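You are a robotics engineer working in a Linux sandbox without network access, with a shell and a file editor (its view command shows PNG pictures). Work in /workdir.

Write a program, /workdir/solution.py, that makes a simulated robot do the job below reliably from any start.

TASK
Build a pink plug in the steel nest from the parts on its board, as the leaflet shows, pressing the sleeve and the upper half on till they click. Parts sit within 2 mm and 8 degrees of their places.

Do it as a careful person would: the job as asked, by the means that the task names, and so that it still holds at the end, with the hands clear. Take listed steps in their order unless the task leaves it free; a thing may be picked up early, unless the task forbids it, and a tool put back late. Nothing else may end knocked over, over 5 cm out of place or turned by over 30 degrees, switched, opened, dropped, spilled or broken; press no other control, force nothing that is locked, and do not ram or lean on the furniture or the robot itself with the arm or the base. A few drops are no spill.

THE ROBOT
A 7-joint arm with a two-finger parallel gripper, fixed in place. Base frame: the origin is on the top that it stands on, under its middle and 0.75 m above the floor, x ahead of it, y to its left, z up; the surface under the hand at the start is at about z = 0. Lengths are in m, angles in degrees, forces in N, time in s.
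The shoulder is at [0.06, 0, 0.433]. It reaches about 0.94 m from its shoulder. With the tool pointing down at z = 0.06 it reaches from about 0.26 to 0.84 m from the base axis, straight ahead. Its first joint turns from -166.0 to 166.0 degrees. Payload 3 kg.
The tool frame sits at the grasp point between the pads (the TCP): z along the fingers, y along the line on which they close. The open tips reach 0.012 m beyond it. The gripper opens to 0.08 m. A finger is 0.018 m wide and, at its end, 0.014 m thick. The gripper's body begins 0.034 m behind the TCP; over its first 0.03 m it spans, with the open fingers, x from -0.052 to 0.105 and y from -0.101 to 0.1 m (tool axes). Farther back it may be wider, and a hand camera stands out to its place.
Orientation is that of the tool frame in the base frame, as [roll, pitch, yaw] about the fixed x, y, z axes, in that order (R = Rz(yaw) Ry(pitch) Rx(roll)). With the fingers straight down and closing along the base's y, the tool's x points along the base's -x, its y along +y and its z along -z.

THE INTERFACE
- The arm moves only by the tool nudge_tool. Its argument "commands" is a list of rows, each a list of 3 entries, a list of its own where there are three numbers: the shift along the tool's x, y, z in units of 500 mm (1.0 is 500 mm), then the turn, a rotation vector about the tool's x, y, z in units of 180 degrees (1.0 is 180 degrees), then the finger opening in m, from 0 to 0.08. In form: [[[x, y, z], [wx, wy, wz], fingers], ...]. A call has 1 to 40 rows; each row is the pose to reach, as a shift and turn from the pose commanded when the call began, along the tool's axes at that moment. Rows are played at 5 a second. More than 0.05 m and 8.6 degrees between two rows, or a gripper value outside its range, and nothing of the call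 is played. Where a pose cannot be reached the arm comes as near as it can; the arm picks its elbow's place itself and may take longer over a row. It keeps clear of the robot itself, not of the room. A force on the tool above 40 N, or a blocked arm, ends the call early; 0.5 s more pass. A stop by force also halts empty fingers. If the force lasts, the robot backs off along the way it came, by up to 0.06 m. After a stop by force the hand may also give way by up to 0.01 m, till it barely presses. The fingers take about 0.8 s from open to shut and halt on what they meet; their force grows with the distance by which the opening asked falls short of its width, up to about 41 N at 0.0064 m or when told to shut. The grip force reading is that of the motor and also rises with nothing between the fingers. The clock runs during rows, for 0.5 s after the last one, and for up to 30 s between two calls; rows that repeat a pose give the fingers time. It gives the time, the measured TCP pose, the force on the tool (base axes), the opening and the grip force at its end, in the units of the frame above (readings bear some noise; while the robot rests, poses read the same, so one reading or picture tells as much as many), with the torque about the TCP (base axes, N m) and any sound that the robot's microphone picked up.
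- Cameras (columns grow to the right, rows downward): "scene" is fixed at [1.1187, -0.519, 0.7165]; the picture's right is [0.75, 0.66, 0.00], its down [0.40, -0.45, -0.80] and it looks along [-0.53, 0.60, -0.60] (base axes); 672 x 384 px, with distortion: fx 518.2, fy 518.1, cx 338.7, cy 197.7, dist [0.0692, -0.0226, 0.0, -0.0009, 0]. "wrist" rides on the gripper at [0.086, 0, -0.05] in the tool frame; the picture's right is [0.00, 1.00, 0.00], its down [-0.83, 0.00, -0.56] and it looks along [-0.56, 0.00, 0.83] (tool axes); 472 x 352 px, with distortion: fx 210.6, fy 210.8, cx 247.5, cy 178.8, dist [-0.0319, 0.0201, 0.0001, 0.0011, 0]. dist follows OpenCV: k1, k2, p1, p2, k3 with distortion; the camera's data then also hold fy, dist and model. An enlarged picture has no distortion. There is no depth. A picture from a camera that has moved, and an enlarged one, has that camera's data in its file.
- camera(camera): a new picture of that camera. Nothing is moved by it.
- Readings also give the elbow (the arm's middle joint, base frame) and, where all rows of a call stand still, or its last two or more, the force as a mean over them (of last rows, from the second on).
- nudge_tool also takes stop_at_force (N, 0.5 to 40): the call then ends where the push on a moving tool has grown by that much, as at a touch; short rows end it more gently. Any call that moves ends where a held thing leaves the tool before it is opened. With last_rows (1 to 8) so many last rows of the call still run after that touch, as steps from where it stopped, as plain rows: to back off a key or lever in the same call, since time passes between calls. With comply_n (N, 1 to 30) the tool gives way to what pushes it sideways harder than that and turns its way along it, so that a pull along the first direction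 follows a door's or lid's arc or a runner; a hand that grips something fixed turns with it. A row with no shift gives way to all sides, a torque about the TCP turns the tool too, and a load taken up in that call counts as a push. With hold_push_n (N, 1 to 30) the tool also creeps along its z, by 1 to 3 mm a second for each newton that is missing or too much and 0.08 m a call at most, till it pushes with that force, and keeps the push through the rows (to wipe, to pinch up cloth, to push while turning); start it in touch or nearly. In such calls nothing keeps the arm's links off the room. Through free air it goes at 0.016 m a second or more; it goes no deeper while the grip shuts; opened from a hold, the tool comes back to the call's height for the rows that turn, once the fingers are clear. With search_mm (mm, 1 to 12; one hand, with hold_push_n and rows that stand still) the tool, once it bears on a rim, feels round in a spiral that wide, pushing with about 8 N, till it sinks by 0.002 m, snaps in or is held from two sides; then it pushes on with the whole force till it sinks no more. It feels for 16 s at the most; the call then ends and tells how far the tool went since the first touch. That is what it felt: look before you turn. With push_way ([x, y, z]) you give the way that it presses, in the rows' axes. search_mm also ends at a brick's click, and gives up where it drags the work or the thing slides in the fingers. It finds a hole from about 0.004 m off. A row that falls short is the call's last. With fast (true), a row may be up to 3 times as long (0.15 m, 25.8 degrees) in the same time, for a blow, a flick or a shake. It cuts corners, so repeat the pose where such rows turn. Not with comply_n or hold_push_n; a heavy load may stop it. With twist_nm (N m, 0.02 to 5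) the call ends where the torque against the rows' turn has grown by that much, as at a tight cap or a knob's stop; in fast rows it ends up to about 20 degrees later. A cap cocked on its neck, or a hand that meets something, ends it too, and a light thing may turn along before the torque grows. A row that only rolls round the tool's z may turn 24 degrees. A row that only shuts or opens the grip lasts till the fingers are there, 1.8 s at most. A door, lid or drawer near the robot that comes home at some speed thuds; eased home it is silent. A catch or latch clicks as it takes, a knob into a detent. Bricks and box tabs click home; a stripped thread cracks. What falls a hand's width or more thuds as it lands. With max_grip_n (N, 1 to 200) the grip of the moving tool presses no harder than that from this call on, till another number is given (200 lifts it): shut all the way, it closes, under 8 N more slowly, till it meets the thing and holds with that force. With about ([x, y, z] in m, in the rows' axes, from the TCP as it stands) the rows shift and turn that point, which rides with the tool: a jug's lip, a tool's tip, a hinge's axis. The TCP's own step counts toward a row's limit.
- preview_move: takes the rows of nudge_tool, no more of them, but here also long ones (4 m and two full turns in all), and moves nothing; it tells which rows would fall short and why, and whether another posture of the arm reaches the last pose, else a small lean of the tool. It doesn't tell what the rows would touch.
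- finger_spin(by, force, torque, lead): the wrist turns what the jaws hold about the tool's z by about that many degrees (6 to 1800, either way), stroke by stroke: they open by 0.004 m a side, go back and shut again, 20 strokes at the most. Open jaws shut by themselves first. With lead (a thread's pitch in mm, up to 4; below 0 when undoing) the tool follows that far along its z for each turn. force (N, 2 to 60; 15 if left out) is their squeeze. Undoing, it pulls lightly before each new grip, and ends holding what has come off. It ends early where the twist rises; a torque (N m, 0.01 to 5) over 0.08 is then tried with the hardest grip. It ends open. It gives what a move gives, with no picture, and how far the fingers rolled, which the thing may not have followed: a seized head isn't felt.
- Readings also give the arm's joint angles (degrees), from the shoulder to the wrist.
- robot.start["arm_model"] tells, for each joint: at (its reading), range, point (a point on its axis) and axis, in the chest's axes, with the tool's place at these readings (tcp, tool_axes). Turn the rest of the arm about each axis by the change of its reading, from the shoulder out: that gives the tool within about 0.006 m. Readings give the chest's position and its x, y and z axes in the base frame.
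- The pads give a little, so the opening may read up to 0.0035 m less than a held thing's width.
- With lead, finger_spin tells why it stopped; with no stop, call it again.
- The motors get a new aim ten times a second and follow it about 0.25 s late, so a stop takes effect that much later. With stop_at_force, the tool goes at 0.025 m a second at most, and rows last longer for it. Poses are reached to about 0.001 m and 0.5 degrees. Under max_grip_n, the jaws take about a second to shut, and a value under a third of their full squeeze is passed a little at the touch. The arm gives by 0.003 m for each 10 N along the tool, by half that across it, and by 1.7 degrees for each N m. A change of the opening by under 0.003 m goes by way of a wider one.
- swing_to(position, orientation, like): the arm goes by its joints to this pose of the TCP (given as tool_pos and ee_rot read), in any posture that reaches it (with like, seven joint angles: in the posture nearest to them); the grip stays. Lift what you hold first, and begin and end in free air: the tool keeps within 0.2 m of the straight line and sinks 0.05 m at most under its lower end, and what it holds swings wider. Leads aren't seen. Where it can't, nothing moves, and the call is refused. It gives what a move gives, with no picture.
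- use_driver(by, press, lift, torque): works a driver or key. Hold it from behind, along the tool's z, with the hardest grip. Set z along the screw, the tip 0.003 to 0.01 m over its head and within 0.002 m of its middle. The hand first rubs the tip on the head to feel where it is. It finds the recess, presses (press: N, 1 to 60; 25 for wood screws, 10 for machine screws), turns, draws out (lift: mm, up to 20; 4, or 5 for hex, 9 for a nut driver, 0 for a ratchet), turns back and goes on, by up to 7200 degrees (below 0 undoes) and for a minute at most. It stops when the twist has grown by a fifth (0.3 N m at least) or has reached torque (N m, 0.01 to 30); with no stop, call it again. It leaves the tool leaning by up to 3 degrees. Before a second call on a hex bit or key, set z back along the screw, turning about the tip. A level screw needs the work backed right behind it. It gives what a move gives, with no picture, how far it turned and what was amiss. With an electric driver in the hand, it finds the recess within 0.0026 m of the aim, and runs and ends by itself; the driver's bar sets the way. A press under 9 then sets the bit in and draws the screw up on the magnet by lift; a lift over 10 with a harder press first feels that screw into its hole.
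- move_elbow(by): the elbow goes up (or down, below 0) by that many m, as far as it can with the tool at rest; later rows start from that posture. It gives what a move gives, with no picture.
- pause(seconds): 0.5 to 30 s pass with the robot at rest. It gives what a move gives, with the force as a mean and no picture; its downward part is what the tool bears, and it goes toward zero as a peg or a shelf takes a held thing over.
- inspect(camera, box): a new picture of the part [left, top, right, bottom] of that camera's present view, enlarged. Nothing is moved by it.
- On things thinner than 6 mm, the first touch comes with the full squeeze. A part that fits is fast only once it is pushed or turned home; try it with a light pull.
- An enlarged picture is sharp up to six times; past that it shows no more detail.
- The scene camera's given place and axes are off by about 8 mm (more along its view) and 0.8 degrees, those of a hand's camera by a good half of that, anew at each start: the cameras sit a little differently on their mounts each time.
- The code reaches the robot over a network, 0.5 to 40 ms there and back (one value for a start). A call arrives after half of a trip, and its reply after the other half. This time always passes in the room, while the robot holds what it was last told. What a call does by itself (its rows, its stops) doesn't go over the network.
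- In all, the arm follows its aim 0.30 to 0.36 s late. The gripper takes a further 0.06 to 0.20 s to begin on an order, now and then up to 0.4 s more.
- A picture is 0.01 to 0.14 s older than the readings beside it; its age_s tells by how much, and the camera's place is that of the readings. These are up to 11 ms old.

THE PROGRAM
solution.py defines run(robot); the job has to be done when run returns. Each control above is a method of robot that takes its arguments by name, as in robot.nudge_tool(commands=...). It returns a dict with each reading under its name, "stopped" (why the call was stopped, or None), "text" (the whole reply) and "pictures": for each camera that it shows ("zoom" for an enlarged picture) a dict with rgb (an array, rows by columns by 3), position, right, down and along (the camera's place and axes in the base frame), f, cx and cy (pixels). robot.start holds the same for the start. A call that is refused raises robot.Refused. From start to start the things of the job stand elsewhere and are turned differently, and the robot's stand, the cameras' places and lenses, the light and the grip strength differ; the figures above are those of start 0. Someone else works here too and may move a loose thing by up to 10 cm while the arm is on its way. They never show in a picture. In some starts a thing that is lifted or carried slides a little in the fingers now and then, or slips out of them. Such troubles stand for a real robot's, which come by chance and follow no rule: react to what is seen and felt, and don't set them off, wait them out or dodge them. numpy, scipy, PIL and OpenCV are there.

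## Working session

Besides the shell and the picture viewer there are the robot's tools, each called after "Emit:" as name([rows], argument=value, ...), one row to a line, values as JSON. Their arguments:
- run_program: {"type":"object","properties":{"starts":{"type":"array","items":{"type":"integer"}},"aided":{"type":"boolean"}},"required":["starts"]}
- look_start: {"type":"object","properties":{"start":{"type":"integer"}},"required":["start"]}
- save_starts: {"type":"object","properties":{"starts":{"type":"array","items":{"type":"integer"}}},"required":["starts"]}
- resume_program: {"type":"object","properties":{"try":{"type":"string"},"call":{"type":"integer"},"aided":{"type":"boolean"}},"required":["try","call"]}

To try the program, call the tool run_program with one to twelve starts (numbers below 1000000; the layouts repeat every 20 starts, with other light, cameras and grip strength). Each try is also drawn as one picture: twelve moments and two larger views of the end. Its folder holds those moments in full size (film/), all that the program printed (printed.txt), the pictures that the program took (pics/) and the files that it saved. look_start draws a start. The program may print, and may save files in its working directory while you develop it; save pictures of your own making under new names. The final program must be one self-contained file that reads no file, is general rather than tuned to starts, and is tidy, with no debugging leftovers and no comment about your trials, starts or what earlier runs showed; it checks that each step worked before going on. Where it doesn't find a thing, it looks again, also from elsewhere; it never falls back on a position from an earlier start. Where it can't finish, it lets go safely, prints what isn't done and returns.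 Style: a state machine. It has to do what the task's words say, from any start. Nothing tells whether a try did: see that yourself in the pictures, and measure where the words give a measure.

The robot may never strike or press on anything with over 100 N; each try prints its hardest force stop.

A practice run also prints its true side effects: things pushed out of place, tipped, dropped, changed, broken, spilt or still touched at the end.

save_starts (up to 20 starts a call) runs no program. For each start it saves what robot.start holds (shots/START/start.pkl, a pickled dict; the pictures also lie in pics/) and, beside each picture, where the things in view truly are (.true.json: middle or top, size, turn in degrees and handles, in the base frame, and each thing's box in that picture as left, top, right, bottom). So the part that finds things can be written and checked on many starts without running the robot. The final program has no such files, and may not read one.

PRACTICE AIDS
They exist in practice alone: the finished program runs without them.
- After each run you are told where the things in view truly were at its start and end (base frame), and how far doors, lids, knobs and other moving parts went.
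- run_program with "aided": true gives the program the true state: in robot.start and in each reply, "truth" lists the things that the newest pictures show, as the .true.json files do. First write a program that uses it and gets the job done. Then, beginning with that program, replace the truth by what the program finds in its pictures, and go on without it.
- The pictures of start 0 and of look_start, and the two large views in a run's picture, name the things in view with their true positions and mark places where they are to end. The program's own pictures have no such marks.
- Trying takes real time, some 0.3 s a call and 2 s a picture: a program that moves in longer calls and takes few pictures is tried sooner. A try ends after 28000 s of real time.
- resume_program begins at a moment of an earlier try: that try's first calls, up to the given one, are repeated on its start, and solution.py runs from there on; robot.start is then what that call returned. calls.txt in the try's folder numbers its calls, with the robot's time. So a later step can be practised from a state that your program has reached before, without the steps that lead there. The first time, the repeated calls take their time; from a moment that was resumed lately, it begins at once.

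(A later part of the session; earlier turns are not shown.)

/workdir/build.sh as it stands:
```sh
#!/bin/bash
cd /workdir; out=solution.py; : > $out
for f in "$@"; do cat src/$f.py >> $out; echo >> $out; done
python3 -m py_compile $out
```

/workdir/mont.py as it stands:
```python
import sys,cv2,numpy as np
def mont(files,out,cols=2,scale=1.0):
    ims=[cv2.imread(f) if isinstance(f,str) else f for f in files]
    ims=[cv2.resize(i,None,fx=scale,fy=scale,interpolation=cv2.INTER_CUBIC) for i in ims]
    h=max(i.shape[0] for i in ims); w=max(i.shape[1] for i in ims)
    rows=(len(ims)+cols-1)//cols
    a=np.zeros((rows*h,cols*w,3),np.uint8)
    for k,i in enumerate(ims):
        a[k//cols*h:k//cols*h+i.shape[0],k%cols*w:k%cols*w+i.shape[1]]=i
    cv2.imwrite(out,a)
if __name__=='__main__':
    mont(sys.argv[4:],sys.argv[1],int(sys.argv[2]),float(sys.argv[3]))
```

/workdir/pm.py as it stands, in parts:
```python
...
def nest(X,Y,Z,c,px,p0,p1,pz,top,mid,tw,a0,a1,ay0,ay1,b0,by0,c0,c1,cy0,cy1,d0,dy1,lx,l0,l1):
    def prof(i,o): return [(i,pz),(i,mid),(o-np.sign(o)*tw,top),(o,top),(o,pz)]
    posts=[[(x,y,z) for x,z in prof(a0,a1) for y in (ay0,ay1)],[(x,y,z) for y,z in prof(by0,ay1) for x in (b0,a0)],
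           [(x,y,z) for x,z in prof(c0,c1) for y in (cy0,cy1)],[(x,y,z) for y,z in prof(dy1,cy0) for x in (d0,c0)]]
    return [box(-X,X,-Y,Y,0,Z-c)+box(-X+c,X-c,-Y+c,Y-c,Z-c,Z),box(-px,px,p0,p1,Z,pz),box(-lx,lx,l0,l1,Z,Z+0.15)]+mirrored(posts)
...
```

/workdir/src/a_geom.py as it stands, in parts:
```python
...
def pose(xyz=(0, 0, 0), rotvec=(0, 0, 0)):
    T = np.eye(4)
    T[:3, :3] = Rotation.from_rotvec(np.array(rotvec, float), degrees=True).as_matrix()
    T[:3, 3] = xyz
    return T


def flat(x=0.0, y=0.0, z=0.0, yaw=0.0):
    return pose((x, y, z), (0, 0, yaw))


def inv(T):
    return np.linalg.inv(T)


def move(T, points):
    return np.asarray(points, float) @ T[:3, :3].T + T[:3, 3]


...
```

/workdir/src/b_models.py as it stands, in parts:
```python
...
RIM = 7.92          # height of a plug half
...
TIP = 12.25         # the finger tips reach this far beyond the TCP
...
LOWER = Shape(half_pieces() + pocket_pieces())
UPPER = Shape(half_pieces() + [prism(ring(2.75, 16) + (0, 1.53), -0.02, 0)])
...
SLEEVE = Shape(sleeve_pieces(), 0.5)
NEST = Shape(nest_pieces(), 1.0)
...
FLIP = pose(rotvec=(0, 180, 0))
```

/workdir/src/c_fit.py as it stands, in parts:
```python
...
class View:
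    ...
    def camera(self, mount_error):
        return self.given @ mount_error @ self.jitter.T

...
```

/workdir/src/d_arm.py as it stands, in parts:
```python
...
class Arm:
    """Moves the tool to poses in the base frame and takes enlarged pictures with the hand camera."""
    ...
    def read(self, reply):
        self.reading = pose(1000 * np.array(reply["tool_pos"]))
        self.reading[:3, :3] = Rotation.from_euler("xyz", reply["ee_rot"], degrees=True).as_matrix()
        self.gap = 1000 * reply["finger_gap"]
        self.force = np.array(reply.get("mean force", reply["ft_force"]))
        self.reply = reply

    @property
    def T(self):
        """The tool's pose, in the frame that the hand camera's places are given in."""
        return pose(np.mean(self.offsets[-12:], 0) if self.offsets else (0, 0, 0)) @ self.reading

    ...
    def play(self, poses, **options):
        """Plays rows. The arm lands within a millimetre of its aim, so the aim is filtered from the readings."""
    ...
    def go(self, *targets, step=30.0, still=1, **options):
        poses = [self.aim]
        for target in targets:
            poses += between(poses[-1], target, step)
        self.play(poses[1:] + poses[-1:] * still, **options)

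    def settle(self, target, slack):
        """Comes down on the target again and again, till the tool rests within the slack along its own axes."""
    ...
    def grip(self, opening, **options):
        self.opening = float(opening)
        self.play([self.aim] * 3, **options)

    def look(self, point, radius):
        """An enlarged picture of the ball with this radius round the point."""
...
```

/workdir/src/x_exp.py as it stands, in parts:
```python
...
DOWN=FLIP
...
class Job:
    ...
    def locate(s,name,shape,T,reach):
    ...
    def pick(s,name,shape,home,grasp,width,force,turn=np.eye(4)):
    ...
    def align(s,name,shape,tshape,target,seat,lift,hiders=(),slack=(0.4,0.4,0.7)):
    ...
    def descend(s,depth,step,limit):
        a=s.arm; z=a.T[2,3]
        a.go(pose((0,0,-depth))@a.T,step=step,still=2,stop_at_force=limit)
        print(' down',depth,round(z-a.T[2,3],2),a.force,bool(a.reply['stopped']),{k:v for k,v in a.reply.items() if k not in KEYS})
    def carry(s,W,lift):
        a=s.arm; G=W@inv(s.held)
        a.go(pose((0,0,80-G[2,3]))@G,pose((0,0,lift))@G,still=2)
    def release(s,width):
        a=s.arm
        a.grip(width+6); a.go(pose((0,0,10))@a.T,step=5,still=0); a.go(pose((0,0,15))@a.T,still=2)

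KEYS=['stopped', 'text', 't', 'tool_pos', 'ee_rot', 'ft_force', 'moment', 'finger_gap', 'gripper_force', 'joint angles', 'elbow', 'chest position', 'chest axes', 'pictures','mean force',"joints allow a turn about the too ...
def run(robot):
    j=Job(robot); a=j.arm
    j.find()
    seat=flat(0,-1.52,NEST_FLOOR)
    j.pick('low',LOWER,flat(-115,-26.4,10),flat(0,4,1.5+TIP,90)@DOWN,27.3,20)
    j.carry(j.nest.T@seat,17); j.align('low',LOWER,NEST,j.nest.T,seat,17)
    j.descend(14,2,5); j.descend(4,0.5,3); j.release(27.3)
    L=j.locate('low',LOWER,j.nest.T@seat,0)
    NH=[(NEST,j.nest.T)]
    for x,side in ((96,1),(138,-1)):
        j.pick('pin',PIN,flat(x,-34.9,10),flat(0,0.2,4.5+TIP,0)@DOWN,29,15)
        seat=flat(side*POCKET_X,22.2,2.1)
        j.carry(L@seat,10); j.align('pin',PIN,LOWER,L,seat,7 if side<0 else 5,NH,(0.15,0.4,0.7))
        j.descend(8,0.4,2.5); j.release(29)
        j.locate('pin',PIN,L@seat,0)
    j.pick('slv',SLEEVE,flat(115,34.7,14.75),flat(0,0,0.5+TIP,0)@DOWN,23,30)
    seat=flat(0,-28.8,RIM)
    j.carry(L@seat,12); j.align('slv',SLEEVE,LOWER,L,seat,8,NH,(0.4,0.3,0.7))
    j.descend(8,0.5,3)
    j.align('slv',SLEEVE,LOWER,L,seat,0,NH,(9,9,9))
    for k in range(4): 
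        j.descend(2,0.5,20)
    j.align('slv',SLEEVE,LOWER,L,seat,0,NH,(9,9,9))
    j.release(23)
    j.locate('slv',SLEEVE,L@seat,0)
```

Emit:
run_program(starts=[0])

```text
start 0: the program ran to its end; ended at 152 s after 117 calls; force stops 0; side effects: none; picture: runs/010_start0/film.png
truly, at the start (base frame, m): lower plug half middle [0.345, 0.044, 0.023], turned 0.0 degrees; terminal pin middle [0.556, 0.036, 0.024], turned 0.0 degrees; terminal pin middle [0.598, 0.036, 0.024], turned 0.0 degrees; cord sleeve middle [0.575, 0.105, 0.024], turned 0.0 degrees; upper plug half middle [0.345, 0.109, 0.023], turned 0.0 degrees; steel plug nest middle [0.46, 0.07, 0.027], turned 0.0 degrees; plug work board middle [0.46, 0.07, 0.011], turned 0.0 degrees
truly, at the end (base frame, m): lower plug half middle [0.46, 0.068, 0.035], turned 0.0 degrees; terminal pin middle [0.467, 0.091, 0.038], turned 0.0 degrees; terminal pin middle [0.454, 0.091, 0.038], turned 0.0 degrees; cord sleeve middle [0.46, 0.04, 0.04], turned 0.0 degrees; upper plug half middle [0.345, 0.109, 0.023], turned 0.0 degrees; steel plug nest middle [0.46, 0.07, 0.027], turned 0.0 degrees; plug work board middle [0.46, 0.07, 0.011], turned 0.0 degrees; plug pin middle [0.484, 0.386, 0.002], turned -122.0 degrees; plug pin middle [0.468, 0.396, 0.002], turned 81.0 degrees; yellow screwdriver middle [0.395, 0.404, 0.008], turned 4.0 degrees; plug leaflet middle [0.856, 0.171, 0.133], turned -1.0 degrees
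d [ -0.8   -0.27  16.9   -0.07 179.2    0.24] F [-0.14  0.11 -0.3 ]
  settle 8 [ 0.02 -0.19 -0.48]
 align 5 [ 0.07 -0.18  0.33 -0.08 -0.05 -0.24] 0.92 0.7 held [ -0.87  -0.26  16.92  -0.02 179.25   0.18] F [-0.3 -0.3 -0.1]
 down 8 4.0 [0.4 0.1 0.3] True {'stopped in row 12': "the force on the tool changed by as much as was asked; the commanded pose now lies on the row's line, as far along as the tool got"}
pin at [ 6.47 20.33 23.75 -0.   -0.   -0.95] 0.82
pin at [137.79 -35.19   9.99  -0.    -0.     0.04] 0.9
pin at [137.72 -35.06   9.92  -0.    -0.     0.3 ] 0.92
  settle 5 [-0.1  -0.11  0.07]
 pre [-0.1  -0.11  0.07 -0.18  0.07  0.24] [ 0.3 -0.1 -0.5]
 grip 28.400000000000002 12.6 [-0.11  0.01  0.  ]
 lifted 28.400000000000002 12.2 [-0.53 -0.45 -0.05]
 held [ 0.41 -0.2  -0.01  0.09 -0.95  0.21] 0.92
 align 7 [-0.21 -0.11  2.94  0.07  0.31  0.07] 0.9 0.73 held [ -0.45  -0.28  16.73   0.62 179.15  -0.12] F [ 0.02 -0.13 -0.16]
  settle 2 [ 0.01 -0.24 -0.14]
 align 7 [-0.04 -0.12 -0.    0.23  0.25 -0.2 ] 0.92 0.63 held [ -0.47  -0.27  16.74   0.78 179.15  -0.11] F [-0.4  0.7  0. ]
 down 8 5.4 [0.1 0.  0.4] True {'stopped in row 16': "the force on the tool changed by as much as was asked; the commanded pose now lies on the row's line, as far along as the tool got"}
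pin at [-6.63 19.92 23.76 -0.   -0.   -0.9 ] 0.8
slv at [115.11  34.1   14.76  -0.    -0.     0.04] 0.94
slv at [115.05  34.09  14.8    0.    -0.     0.03] 0.97
  settle 1 [-0.22  0.55  0.03]
 pre [-0.22  0.55  0.03  0.12  0.07 -0.12] [ 0.1 -0.2  1.6]
 grip 22.0 27.7 [-0.21 -0.05 -0.03]
 lifted 22.0 27.1 [-0.08  0.06  0.19]
 held [0.32 0.66 0.7  0.47 0.26 1.28] 0.93
 align 8 [0.61 0.2  4.22 0.19 0.22 0.05] 0.91 0.68 held [  -0.04   -0.02   12.03   -1.71 -179.73    0.77] F [ 0.02  0.19 -0.19]
  settle 2 [ 0.13 -0.15 -0.32]
 align 8 [-0.34 -0.06  0.25 -0.24  0.14 -0.13] 0.92 0.67 held [  -0.04    0.01   12.02   -1.51 -179.68    0.74] F [ 0.4  0.1 -1. ]
 down 8 6.9 [-0.08 -0.04  1.73] False {}
 align 0 [ 0.2  -0.15  0.91 -0.06  0.11 -0.43] 0.94 0.64 held [   0.01    0.05   12.01   -1.04 -179.7     0.97] F [-0.08 -0.04  1.73]
 down 2 0.4 [-0.26  0.27  2.25] False {'heard': 'snap'}
 down 2 0.0 [-0.4   0.22  3.22] False {'heard': 'pop'}
 down 2 0.0 [-0.3  -0.12  2.97] False {}
 down 2 0.0 [-0.16  0.46  3.09] False {}
 align 0 [-0.05  0.07  0.63 -0.06  0.1  -0.67] 0.92 0.72 held [   0.04    0.06   11.96   -0.75 -179.72    0.85] F [-0.16  0.46  3.09]
slv at [  1.01 -30.87  29.63  -0.    -0.    -5.26] 0.64
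```

```bash
cd /workdir && sed -n '9,52p' runs/010_start0/printed.txt | cut -c1-170
```

```text
low at [-115.23  -26.42    9.83   -0.     -0.      0.02] 0.9
low at [-114.99  -26.52    9.65   -0.     -0.      0.01] 0.87
  settle 3 [ 0.06  0.03 -0.15]
 pre [ 0.06  0.03 -0.15  0.13  0.12  0.26] [0.4 0.4 0.3]
 grip 27.599999999999998 19.5 [-0.01  0.28  0.06]
 lifted 27.599999999999998 19.5 [-0.23 -0.06  0.13]
 held [ 0.01  0.07  0.06 -0.22 -0.18 -0.1 ] 0.92
 align 17 [ 0.08  1.95 -0.08  0.19  0.17  0.07] 0.9 0.84 held [   3.85   -0.06   13.84  127.08 -127.43   -0.26] F [0.1  0.12 0.12]
  settle 6 [-0.21 -0.31  0.06]
 align 17 [ 0.1   0.43 -0.17 -0.1  -0.17  0.  ] 0.89 0.85 held [   3.82   -0.06   13.85  127.06 -127.39   -0.32] F [ 0.3 -0.4  0. ]
  settle 1 [ 0.34 -0.26 -0.23]
 align 17 [ 0.38 -0.4   0.52 -0.07  0.07 -0.01] 0.88 0.85 held [   3.79   -0.06   13.86  127.05 -127.38   -0.34] F [ 0.4 -0.2  0.4]
 down 14 13.9 [-0.17  0.47  0.25] False {}
 down 4 3.3 [ 0.2 -0.4  0.5] True {'stopped in row 9': "the force on the tool changed by as much as was asked; the commanded pose now lies on the row's line, as far along
low at [-0.07 -2.02 21.69 -0.   -0.   -0.04] 0.82
pin at [ 95.6  -35.06   9.99  -0.    -0.     0.27] 0.92
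pin at [ 95.82 -35.07   9.9   -0.    -0.     0.27] 0.92
  settle 3 [ 0.35 -0.28 -0.11]
 pre [ 0.35 -0.28 -0.11 -0.18 -0.23 -0.18] [ 0.  -0.8 -1.1]
 grip 28.2 11.6 [ 0.07 -0.1   0.01]
 lifted 28.2 12.0 [0.03 0.17 0.13]
 held [ 0.39 -0.27 -0.16  0.06 -1.16  0.2 ] 0.9
 align 5 [ 0.45 -0.04  4.98  0.13  0.08  0.08] 0.92 0.76 held [ -0.8   -0.27  16.9   -0.07 179.2    0.24] F [-0.14  0.11 -0.3 ]
  settle 8 [ 0.02 -0.19 -0.48]
 align 5 [ 0.07 -0.18  0.33 -0.08 -0.05 -0.24] 0.92 0.7 held [ -0.87  -0.26  16.92  -0.02 179.25   0.18] F [-0.3 -0.3 -0.1]
 down 8 4.0 [0.4 0.1 0.3] True {'stopped in row 12': "the force on the tool changed by as much as was asked; the commanded pose now lies on the row's line, as far along a
pin at [ 6.47 20.33 23.75 -0.   -0.   -0.95] 0.82
pin at [137.79 -35.19   9.99  -0.    -0.     0.04] 0.9
pin at [137.72 -35.06   9.92  -0.    -0.     0.3 ] 0.92
  settle 5 [-0.1  -0.11  0.07]
 pre [-0.1  -0.11  0.07 -0.18  0.07  0.24] [ 0.3 -0.1 -0.5]
 grip 28.400000000000002 12.6 [-0.11  0.01  0.  ]
 lifted 28.400000000000002 12.2 [-0.53 -0.45 -0.05]
 held [ 0.41 -0.2  -0.01  0.09 -0.95  0.21] 0.92
 align 7 [-0.21 -0.11  2.94  0.07  0.31  0.07] 0.9 0.73 held [ -0.45  -0.28  16.73   0.62 179.15  -0.12] F [ 0.02 -0.13 -0.16]
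  settle 2 [ 0.01 -0.24 -0.14]
 align 7 [-0.04 -0.12 -0.    0.23  0.25 -0.2 ] 0.92 0.63 held [ -0.47  -0.27  16.74   0.78 179.15  -0.11] F [-0.4  0.7  0. ]
 down 8 5.4 [0.1 0.  0.4] True {'stopped in row 16': "the force on the tool changed by as much as was asked; the commanded pose now lies on the row's line, as far along a
pin at [-6.63 19.92 23.76 -0.   -0.   -0.9 ] 0.8
slv at [115.11  34.1   14.76  -0.    -0.     0.04] 0.94
slv at [115.05  34.09  14.8    0.    -0.     0.03] 0.97
  settle 1 [-0.22  0.55  0.03]
 pre [-0.22  0.55  0.03  0.12  0.07 -0.12] [ 0.1 -0.2  1.6]
 grip 22.0 27.7 [-0.21 -0.05 -0.03]
```

```bash
cd /workdir/runs/010_start0 && ls *.jpg | tail -12 | tr '\n' ' '; python3 ../../mont.py ../../v.png 2 0.9 $(ls o*.jpg | tail -6); tail -12 calls.txt
```

```text
o021_pin_held.jpg o022_pin_al.jpg o023_pin_al.jpg o024_pin.jpg o025_slv.jpg o026_slv.jpg o027_slv_held.jpg o028_slv_al.jpg o029_slv_al.jpg o030_slv_al.jpg o031_slv_al.jpg o032_slv.jpg 106 137.5 s inspect
107 141.9 s nudge_tool
108 141.9 s inspect
109 143.5 s nudge_tool
110 144.8 s nudge_tool
111 146.1 s nudge_tool
112 147.3 s nudge_tool
113 147.4 s inspect
114 149.1 s nudge_tool
115 150.4 s nudge_tool
116 151.7 s nudge_tool
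117 151.7 s inspect
```

View /workdir/v.png

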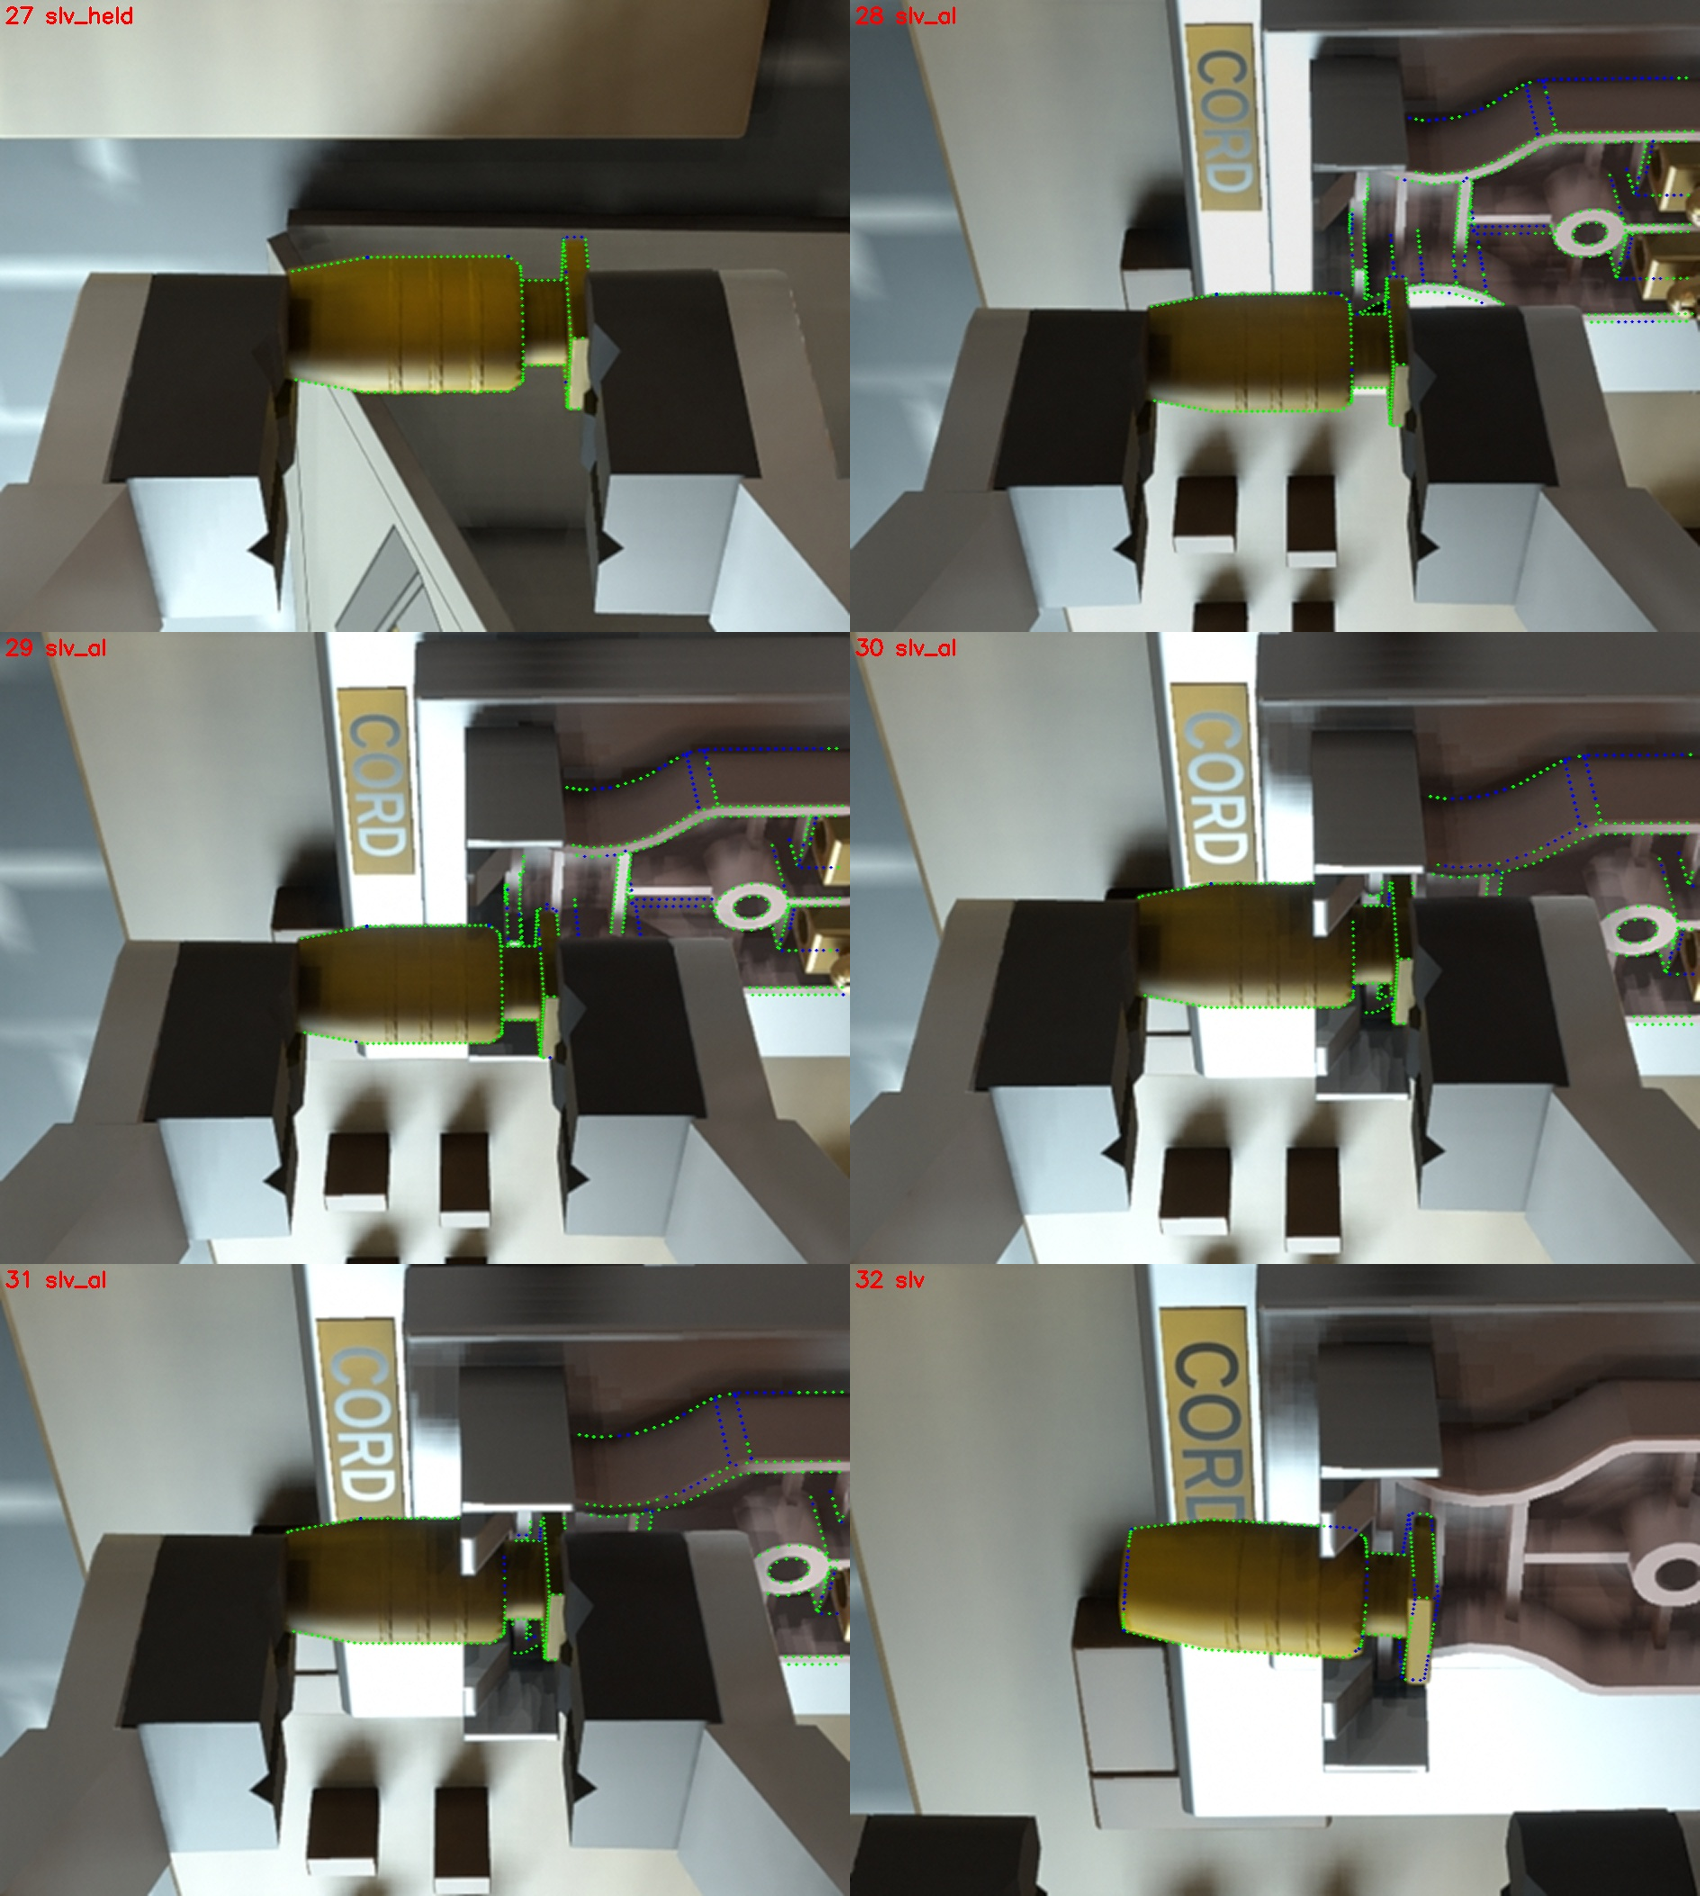

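```bash
cd /workdir && python3 - <<'E'
s=open('src/x_exp.py').read()
s=s[:s.index("    j.pick('slv'")]+'''    j.pick('slv',SLEEVE,flat(115,34.1,14.75),flat(0,0,1.8+TIP,0)@DOWN,23,15)
    seat=flat(0,-28.8,RIM)
    j.carry(L@seat,8); j.align('slv',SLEEVE,LOWER,L,seat,8,NH,(0.4,0.3,0.7))
    j.descend(5,1,3)
    def press(P,limit,n=30):
        for k in range(n):
            a.play([pose((0,0,-1))@a.aim]*3)
            print('  press',round((a.T@j.held)[2,3]-P[2,3],2),a.force[2],a.reply.get('heard'),a.reply['stopped'])
            if a.reply.get('heard') or a.force[2]>limit: break
    press(L@seat,15)
    j.align('slv',SLEEVE,LOWER,L,seat,0,NH,(9,9,9))
    j.release(23)
    j.locate('slv',SLEEVE,L@seat,0)
    j.pick('up',UPPER,flat(-115,38.4,10+RIM)@FLIP,FLIP@flat(0,4,-RIM+1.5+TIP,90)@DOWN,27.3,20)
    seat=flat(0,0,2*RIM)@FLIP
    j.carry(L@seat,9); j.align('up',UPPER,NEST,j.nest.T,inv(j.nest.T)@L@seat,9,NH[:0],(0.3,0.3,0.7))
    j.descend(5,1,3)
    press(L@seat,3)
    j.release(27.3)
    U=j.locate('up',UPPER,L@seat,0)
    a.grip(0); j.held=flat(0,0,TIP)
    a.go(L@flat(0,0,2*RIM+TIP+3,90)@DOWN,step=10)
    press(L@seat,35)
    a.go(pose((0,0,30))@a.T,still=2)
    U=j.locate('up',UPPER,L@seat,0)
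'''
s=s.replace("j.carry(L@seat,10); j.align('pin'","j.carry(L@seat,7); j.align('pin'")
s=s.replace("print(' down',depth","print(' down',a.reply.get('heard'),depth").replace(",{k:v for k,v in a.reply.items() if k not in KEYS}","")
open('src/x_exp.py','w').write(s)
s=open('src/d_arm.py').read()
s=s.replace('''        self.reply = reply
''','''        self.reply = reply
        if 'heard' in reply: print('HEARD', reply['heard'], reply['t'])
''')
open('src/d_arm.py','w').write(s)
E
./build.sh a_geom b_models c_fit d_arm x_exp
```

```text
(no output)
```

Emit:
run_program(starts=[0,1])

```text
start 0: the program ran to its end; ended at 172 s after 132 calls; force stops 0; side effects: none; picture: runs/011_start0/film.png
truly, at the start (base frame, m): lower plug half middle [0.345, 0.044, 0.023], turned 0.0 degrees; terminal pin middle [0.556, 0.036, 0.024], turned 0.0 degrees; terminal pin middle [0.598, 0.036, 0.024], turned 0.0 degrees; cord sleeve middle [0.575, 0.105, 0.024], turned 0.0 degrees; upper plug half middle [0.345, 0.109, 0.023], turned 0.0 degrees; steel plug nest middle [0.46, 0.07, 0.027], turned 0.0 degrees; plug work board middle [0.46, 0.07, 0.011], turned 0.0 degrees
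truly, at the end (base frame, m): lower plug half middle [0.46, 0.068, 0.035], turned 1.0 degrees; terminal pin middle [0.466, 0.091, 0.038], turned 0.0 degrees; terminal pin middle [0.453, 0.091, 0.038], turned 1.0 degrees; cord sleeve middle [0.46, 0.039, 0.039], turned -1.0 degrees; upper plug half middle [0.46, 0.068, 0.043], turned 0.0 degrees; steel plug nest middle [0.46, 0.07, 0.027], turned 0.0 degrees; plug work board middle [0.46, 0.07, 0.011], turned 0.0 degrees; stripped lead end middle [0.454, 0.357, 0.003], turned 15.0 degrees; plug pin middle [0.484, 0.386, 0.002], turned -122.0 degrees; plug pin middle [0.468, 0.396, 0.002], turned 81.0 degrees; yellow screwdriver middle [0.395, 0.404, 0.008], turned 4.0 degrees; socket box middle [0.642, 0.4, 0.019], turned 28.0 degrees; plug leaflet middle [0.856, 0.171, 0.133], turned -1.0 degrees; pink plug body middle [0.522, 0.472, 0.004], turned -22.0 degrees
truly, parts that move: carton lock tab turns from 0 (shut) to 120 (open) degrees: 165 at the start, 165 to 165 on the way, 165 at the end; wide carton flap turns from 0 (shut) to 120 (open) degrees: 214 at the start, 214 to 214 on the way, 214 at the end
-0.13  0.57]
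 align 5 [ 0.05 -0.07 -0.67  0.11  0.02  0.18] 0.91 0.71 held [ -0.65  -0.17  16.93   0.19 179.12  -1.36] F [-0.3 -0.6  0.1]
 down None 8 3.2 [0.3 0.2 0.8] True
pin at [ 5.51 20.82 24.02 -0.   -0.   -0.34] 0.86
pin at [137.6  -35.16   9.99   0.    -0.     0.18] 0.92
pin at [137.37 -35.04   9.85   0.    -0.     0.24] 0.92
  settle 2 [ 0.26 -0.16 -0.25]
 pre [ 0.26 -0.16 -0.25 -0.39 -0.12 -0.03] [ 0.5 -0.5  0.9]
 grip 28.2 12.7 [0.13 0.07 0.09]
 lifted 28.2 11.9 [-0.21  0.2   0.65]
 held [ 0.64 -0.11 -0.01  0.02 -1.16  0.62] 0.9
 align 7 [-0.13 -0.4  -0.19 -0.03 -0.16  0.13] 0.91 0.71 held [ -0.81  -0.28  16.96   1.04 178.95   0.53] F [ 0.12  0.33 -0.27]
 down None 8 6.0 [0.2 0.4 1.5] True
pin at [-7.17 20.54 24.   -0.   -0.    0.24] 0.77
slv at [115.22  34.27  14.75   0.    -0.     0.01] 0.92
slv at [115.04  34.29  14.79  -0.    -0.    -0.03] 0.96
  settle 1 [-0.16 -0.27 -0.27]
 pre [-0.16 -0.27 -0.27  0.21 -0.02 -0.09] [-0.2  0.  -0.7]
 grip 22.5 12.1 [0.05 0.08 0.04]
 lifted 22.5 12.0 [-0.12  0.1   0.08]
 held [-0.01 -0.44 -0.05  0.37  0.27  1.06] 0.98
 align 8 [ 0.2   0.28 -0.29  0.32  0.32 -0.38] 0.96 0.67 held [   0.18   -0.02   14.32   -1.11 -179.74    1.06] F [-0.05  0.11 -0.39]
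 down None 5 4.3 [ 0.3   0.02 -0.04] False
  press 2.25 0.2 None None
  press 1.35 -0.03 None None
HEARD snap 131.2
  press 0.85 1.86 snap None
 align 0 [ 0.3  -0.02  0.54  0.32  0.31 -1.02] 0.95 0.7 held [   0.26   -0.01   14.31   -0.88 -179.72    0.99] F [-0.13 -0.02  1.86]
  settle 1 [ 0.72 -0.1   0.06]
 align 0 [-0.5  -0.33  0.54  0.38 -0.37 -0.32] 0.94 0.62 held [   0.34    0.03   14.32   -0.2  -179.73    1.76] F [0.7 0.3 1.4]
slv at [ -0.34 -30.57  29.95  -0.     0.    -1.11] 0.93
up at [-115.11   38.26   17.88   -0.1   180.     -0.  ] 0.73
up at [-115.14   38.39   17.69   -0.05  180.     -0.  ] 0.68
  settle 1 [-0.15 -0.36 -0.04]
 pre [-0.15 -0.36 -0.04 -0.08 -0.09  0.27] [-0.7  0.4  0.2]
 grip 27.3 20.0 [0.08 0.07 0.07]
 lifted 27.3 19.1 [-0.48 -0.22  0.29]
 held [-0.39  0.15  0.19  0.31  0.1   0.1 ] 0.81
 align 9 [ 0.31  0.17  0.53 -0.05  0.06 -0.07] 0.79 0.79 held [ 4.   -0.07  6.04  0.26  0.35 89.84] F [ 0.3   0.27 -0.1 ]
 down None 5 4.1 [-1.14  0.22  1.66] True
  press 4.43 2.37 None None
  press 4.23 5.09 None None
up at [ -0.    -1.32  38.49   0.03 180.    -0.  ] 0.74
  press 1.44 0.05 None None
  press 1.04 1.74 None None
  press 0.94 2.9 None None
HEARD snap 170.2
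  press 0.14 3.75 snap None
up at [  0.04  -2.05  38.06  -0.06 180.    -0.  ] 0.67

start 1: the program ran to its end; ended at 182 s after 142 calls; force stops 0; side effects: none; picture: runs/011_start1/film.png
truly, at the start (base frame, m): lower plug half middle [0.345, 0.044, 0.023], turned 0.0 degrees; terminal pin middle [0.556, 0.036, 0.024], turned 0.0 degrees; terminal pin middle [0.598, 0.036, 0.024], turned 0.0 degrees; cord sleeve middle [0.575, 0.105, 0.024], turned 0.0 degrees; upper plug half middle [0.345, 0.109, 0.023], turned 0.0 degrees; steel plug nest middle [0.46, 0.07, 0.027], turned 0.0 degrees
truly, at the end (base frame, m): lower plug half middle [0.461, 0.069, 0.035], turned 0.0 degrees; terminal pin middle [0.467, 0.091, 0.038], turned 0.0 degrees; terminal pin middle [0.454, 0.091, 0.038], turned 0.0 degrees; cord sleeve middle [0.461, 0.04, 0.039], turned 0.0 degrees; upper plug half middle [0.461, 0.069, 0.043], turned 0.0 degrees; steel plug nest middle [0.461, 0.07, 0.027], turned 0.0 degrees; plug work board middle [0.46, 0.07, 0.011], turned 0.0 degrees; stripped lead end middle [0.454, 0.357, 0.003], turned 15.0 degrees; plug pin middle [0.484, 0.386, 0.002], turned -122.0 degrees; plug pin middle [0.468, 0.396, 0.002], turned 81.0 degrees; yellow screwdriver middle [0.395, 0.404, 0.008], turned 4.0 degrees; socket box middle [0.642, 0.4, 0.019], turned 28.0 degrees; plug cover middle [0.544, 0.449, 0.004], turned 150.0 degrees; plug leaflet middle [0.862, 0.163, 0.133], turned 4.0 degrees; pink plug body middle [0.522, 0.472, 0.004], turned -22.0 degrees
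truly, parts that move: carton lock tab turns from 0 (shut) to 120 (open) degrees: 165 at the start, 165 to 165 on the way, 165 at the end; wide carton flap turns from 0 (shut) to 120 (open) degrees: 214 at the start, 214 to 214 on the way, 214 at the end
8  0.  ]
 held [ 0.3  -0.09 -0.22  0.1  -0.55  0.08] 0.9
 align 7 [-0.14  0.03  0.03  0.06  0.09  0.55] 0.88 0.68 held [ -0.21  -0.22  16.9    0.08 179.41  -0.58] F [ 0.05  0.12 -0.62]
 down None 8 5.7 [-0.5 -0.5 -0.3] True
pin at [-6.74 20.57 23.97 -0.    0.   -0.12] 0.81
slv at [115.15  34.69  14.77  -0.    -0.    -0.32] 0.97
slv at [115.03  34.4   14.85  -0.    -0.    -0.25] 0.96
  settle 1 [ 0.37 -0.58 -0.11]
 pre [ 0.37 -0.58 -0.11  0.11 -0.07 -0.03] [0.4 0.8 0.2]
 grip 22.5 13.2 [-0.04  0.07 -0.12]
 lifted 22.5 13.9 [-0.4  -0.14  0.21]
 held [-0.08 -0.62  1.19  1.02  0.4   0.3 ] 0.99
 align 8 [ 0.18 -0.26  0.55 -0.02  0.17  0.28] 0.97 0.71 held [  -0.2    -0.03   13.     -0.7  -179.45    1.8 ] F [-0.21 -0.02 -0.11]
 down None 5 5.8 [ 0.09 -0.19 -0.24] False
  press 1.33 -0.16 None None
  press 0.83 1.55 None None
HEARD snap 112.7
  press 0.33 1.28 snap None
 align 0 [-0.09 -0.2   0.26  0.16  0.22  0.38] 0.95 0.69 held [  -0.14    0.05   12.94   -0.72 -179.45    1.98] F [ 0.13 -0.12  1.28]
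slv at [ -0.45 -30.33  29.92  -0.    -0.    -0.27] 0.94
up at [-115.16   38.18   17.87   -0.15  180.     -0.  ] 0.71
up at [-115.     38.53   17.85   -0.05  180.     -0.  ] 0.71
  settle 2 [0.29 0.25 0.09]
 pre [ 0.29  0.25  0.09 -0.13  0.01  0.06] [-0.6  0.1 -0.1]
 grip 27.599999999999998 19.2 [ 0.08  0.1  -0.05]
 lifted 27.599999999999998 19.9 [-0.61 -0.09  0.27]
 held [ 0.25 -0.06  0.17 -0.9   0.02 -0.11] 0.72
 align 9 [-0.58 -0.25 -0.13  0.04  0.19 -0.19] 0.71 0.87 held [ 3.76 -0.01  5.86 -0.78 -0.77 89.82] F [ 0.29  0.12 -0.13]
  settle 6 [-0.15  0.21 -0.23]
 align 9 [ 0.29  0.14 -0.14 -0.2  -0.06 -0.08] 0.7 0.89 held [ 3.79 -0.    5.87 -0.8  -0.82 89.82] F [ 0.3 -0.1 -0.9]
 down None 5 4.4 [ 0.37 -0.13 -0.05] False
  press 3.68 -0.1 None None
  press 2.88 0.62 None None
  press 0.78 1.07 None None
  press 0.58 2.05 None None
HEARD snap 151.3
  press -0.03 1.95 snap None
up at [ -0.49  -1.49  38.06  -0.08 180.    -0.  ] 0.71
  press 2.02 0.34 None None
  press 1.12 0.23 None None
  press 0.22 0.98 None None
  press 0.22 2.66 None None
  press 0.12 5.76 None None
  press 0.02 8.45 None None
  press 0.22 10.9 None None
  press 0.12 13.17 None None
  press 0.12 15.67 None None
  press 0.02 18.98 None None
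  press 0.02 21.8 None None
  press -0.08 24.46 None None
  press -0.28 27.63 None None
  press -0.38 30.32 None None
  press -0.38 30.37 None None
  press -0.38 32.67 None None
  press -0.48 36.36 None None
up at [  0.6   -1.77  38.02  -0.07 180.    -0.  ] 0.78
```

```bash
cd /workdir/runs/011_start0 && tail -22 calls.txt | tr '\n' ';'; grep -n "mount\|low at" printed.txt | tail -4; python3 ../../mont.py ../../v.png 2 0.8 $(ls o*.jpg | tail -4)
```

```text
111 145.0 s nudge_tool;112 146.7 s nudge_tool;113 147.9 s nudge_tool;114 149.4 s nudge_tool;115 149.4 s inspect;116 151.8 s nudge_tool;117 151.8 s inspect;118 153.9 s nudge_tool;119 155.2 s nudge_tool;120 156.5 s nudge_tool;121 158.6 s nudge_tool;122 159.9 s nudge_tool;123 161.2 s nudge_tool;124 161.2 s inspect;125 163.8 s nudge_tool;126 165.0 s nudge_tool;127 166.3 s nudge_tool;128 167.6 s nudge_tool;129 168.9 s nudge_tool;130 170.2 s nudge_tool;131 171.7 s nudge_tool;132 171.7 s inspect;7:90 0.33 mount [ 0.84 -2.82 -2.73  0.05  0.45  0.05] nest [459.51  70.76   9.1    0.11   0.12   0.14] 0.84
9:low at [-115.19  -26.28    9.87   -0.      0.      0.  ] 0.9
10:low at [-114.99  -26.54    9.71   -0.      0.     -0.  ] 0.88
21:low at [-0.31 -1.26 21.99 -0.    0.   -0.01] 0.84
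```

View /workdir/v.png

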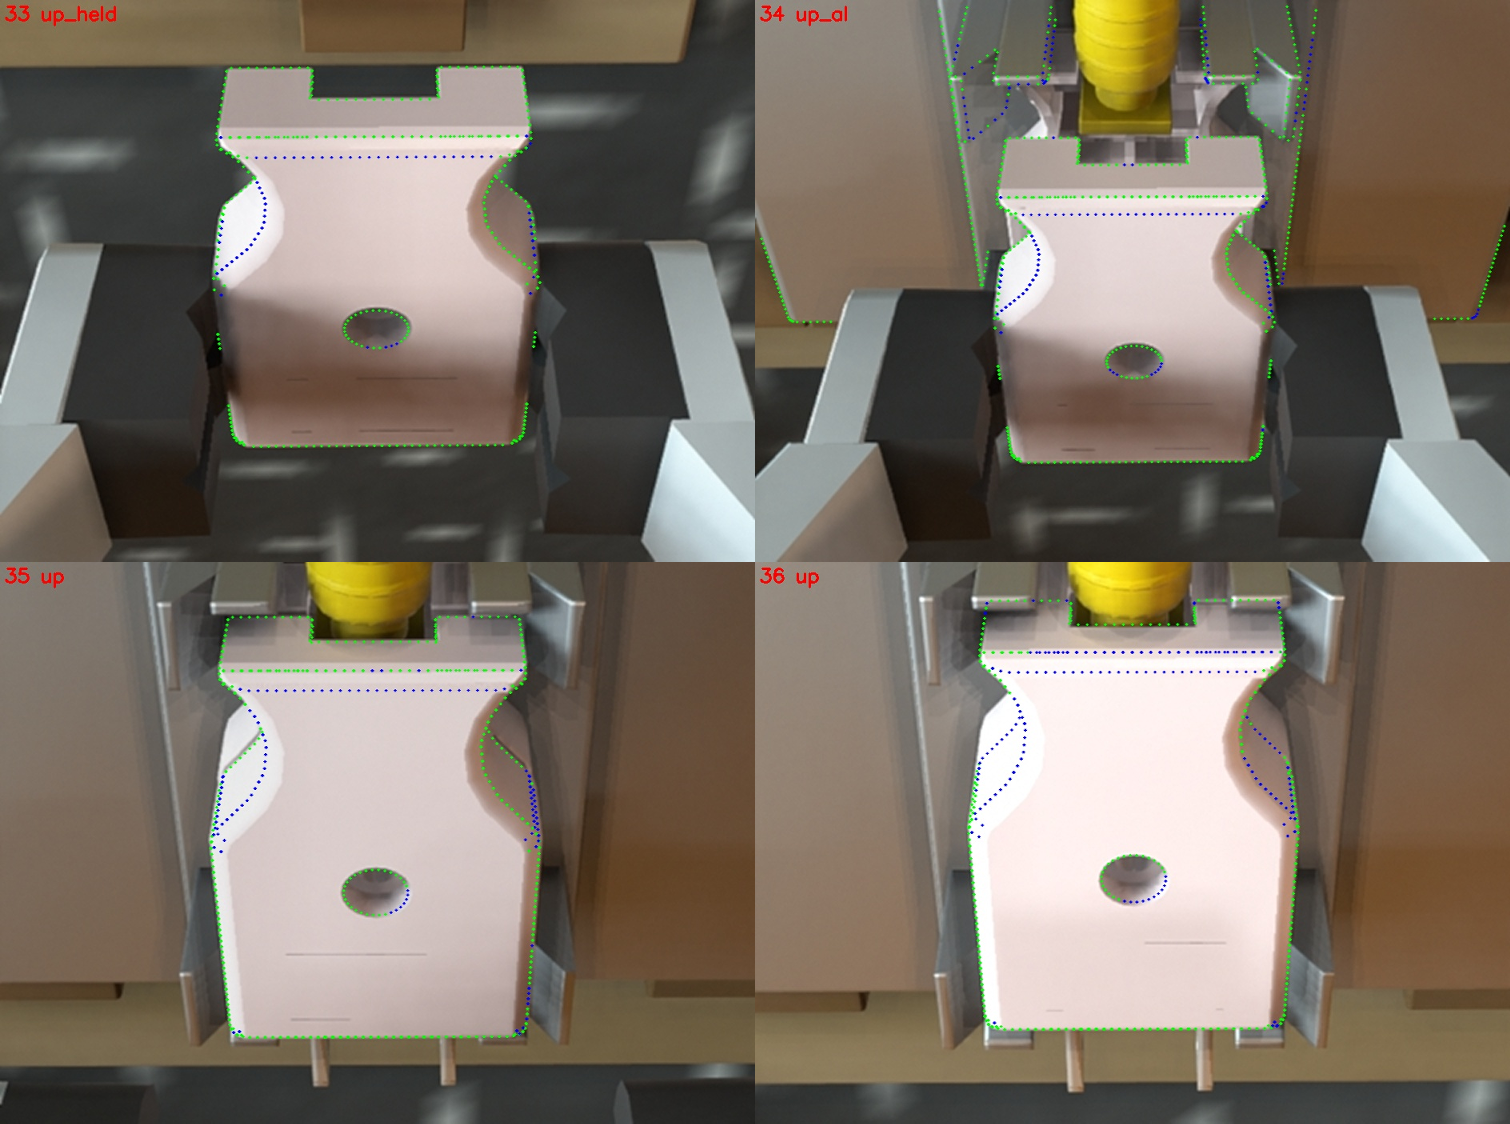

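```bash
cd /workdir && cat > src/x_small.py <<'E'
np.set_printoptions(suppress=True,linewidth=200)
def run(robot):
    robot.start['pictures']=robot.camera(camera='wrist')['pictures']
    a=Arm(robot); a.opening=0; a.mount.T=pose((0.84,-2.82,-2.73),(0.05,0.45,0.05))
    H=a.T
    for dx,dy in ((0,0),(0,-1),(0,1),(0,2),(-1,0),(1,0)):
        G=pose((dx,dy,0))@H
        a.settle(G,(0.3,0.3,0.7)); a.go(pose((0,0,-3))@G,step=1); out=[]
        for k in range(5):
            a.play([pose((0,0,-1))@a.aim]*3); out.append(round(9.53+a.T[2,3]-H[2,3],1))
            if a.force[2]>2.5 or out[-1]<2.3: break
        print(dx,dy,out,a.force,a.reply['moment'])
        if (dx,dy)==(0,0):
            v=a.look(move(a.T,(0,0,10)),32); cv2.imwrite('jam.png',v.rgb[:,:,::-1]*255)
        a.go(G,step=3)
E
./build.sh a_geom b_models c_fit d_arm x_small
```

```text
(no output)
```

Emit:
resume_program(try="runs/011_start0", call=116)

```text
start 0: the program ran to its end; ended at 235 s after 62 calls; force stops 0; side effects: pk upper is still touched; picture: runs/012_start0/film.png
truly, at the start (base frame, m): lower plug half middle [0.345, 0.044, 0.023], turned 0.0 degrees; terminal pin middle [0.556, 0.036, 0.024], turned 0.0 degrees; terminal pin middle [0.598, 0.036, 0.024], turned 0.0 degrees; cord sleeve middle [0.575, 0.105, 0.024], turned 0.0 degrees; upper plug half middle [0.345, 0.109, 0.023], turned 0.0 degrees; steel plug nest middle [0.46, 0.07, 0.027], turned 0.0 degrees; plug work board middle [0.46, 0.07, 0.011], turned 0.0 degrees
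truly, at the end (base frame, m): lower plug half middle [0.46, 0.068, 0.035], turned 0.0 degrees; terminal pin middle [0.454, 0.09, 0.038], turned 0.0 degrees; cord sleeve middle [0.575, 0.105, 0.024], turned 0.0 degrees; upper plug half middle [0.461, 0.067, 0.051], turned 0.0 degrees; steel plug nest middle [0.46, 0.07, 0.027], turned 0.0 degrees; plug work board middle [0.46, 0.07, 0.011], turned 0.0 degrees; stripped lead end middle [0.454, 0.357, 0.003], turned 15.0 degrees; plug pin middle [0.484, 0.386, 0.002], turned -122.0 degrees; plug pin middle [0.468, 0.396, 0.002], turned 81.0 degrees; yellow screwdriver middle [0.395, 0.404, 0.008], turned 4.0 degrees; socket box middle [0.642, 0.4, 0.019], turned 28.0 degrees; plug cover middle [0.544, 0.449, 0.004], turned 150.0 degrees; plug leaflet middle [0.856, 0.171, 0.133], turned -1.0 degrees
truly, parts that move: carton lock tab turns from 0 (shut) to 120 (open) degrees: 165 at the start, 165 to 165 on the way, 165 at the end; wide carton flap turns from 0 (shut) to 120 (open) degrees: 214 at the start, 214 to 214 on the way, 214 at the end
  settle 4 [ 0.1  0.1 -0.1]
0 0 [np.float64(5.6), np.float64(4.6), np.float64(3.8), np.float64(3.3), np.float64(3.0)] [0.62 0.08 2.52] [0.02, -0.01, 0.01]
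[ WARN:0@169.889] global loadsave.cpp:1063 imwrite_ Unsupported depth image for selected encoder is fallbacked to CV_8U.
  settle 2 [-0.05  0.16  0.09]
0 -1 [np.float64(5.2), np.float64(4.3), np.float64(3.3), np.float64(2.9), np.float64(2.5)] [0.48 2.09 2.45] [-0.03, -0.07, 0.04]
  settle 2 [-0.26 -0.24 -0.11]
0 1 [np.float64(5.3), np.float64(4.1), np.float64(3.8), np.float64(3.5), np.float64(3.3)] [-0.58 -0.97  5.27] [0.06, 0.07, 0.01]
  settle 3 [-0.25 -0.14  0.19]
0 2 [np.float64(6.0), np.float64(4.2), np.float64(3.7), np.float64(3.2), np.float64(2.8)] [ 0.06 -1.58  2.2 ] [-0.01, 0.05, 0.01]
  settle 6 [-0.15  0.06  0.29]
-1 0 [np.float64(5.8), np.float64(4.5), np.float64(3.9), np.float64(3.6), np.float64(3.0)] [0.1  0.49 4.46] [0.06, -0.02, 0.0]
  settle 1 [ 0.14  0.16 -0.31]
1 0 [np.float64(5.6), np.float64(4.5), np.float64(3.6), np.float64(3.3), np.float64(3.0)] [-1.37  0.23  5.33] [0.07, 0.07, 0.02]
```

```bash
cd /workdir && python3 mont.py v.png 2 1.3 runs/012_start0/jam.png $(ls runs/012_start0/pics/*.png | head -1); ls runs/012_start0/film | tr '\n' ' '
```

```text
00_0s.png 01_19s.png 02_36s.png 03_53s.png 04_70s.png 05_88s.png 06_105s.png 07_126s.png 08_151s.png 09_179s.png 10_210s.png 11_235s.png 
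```

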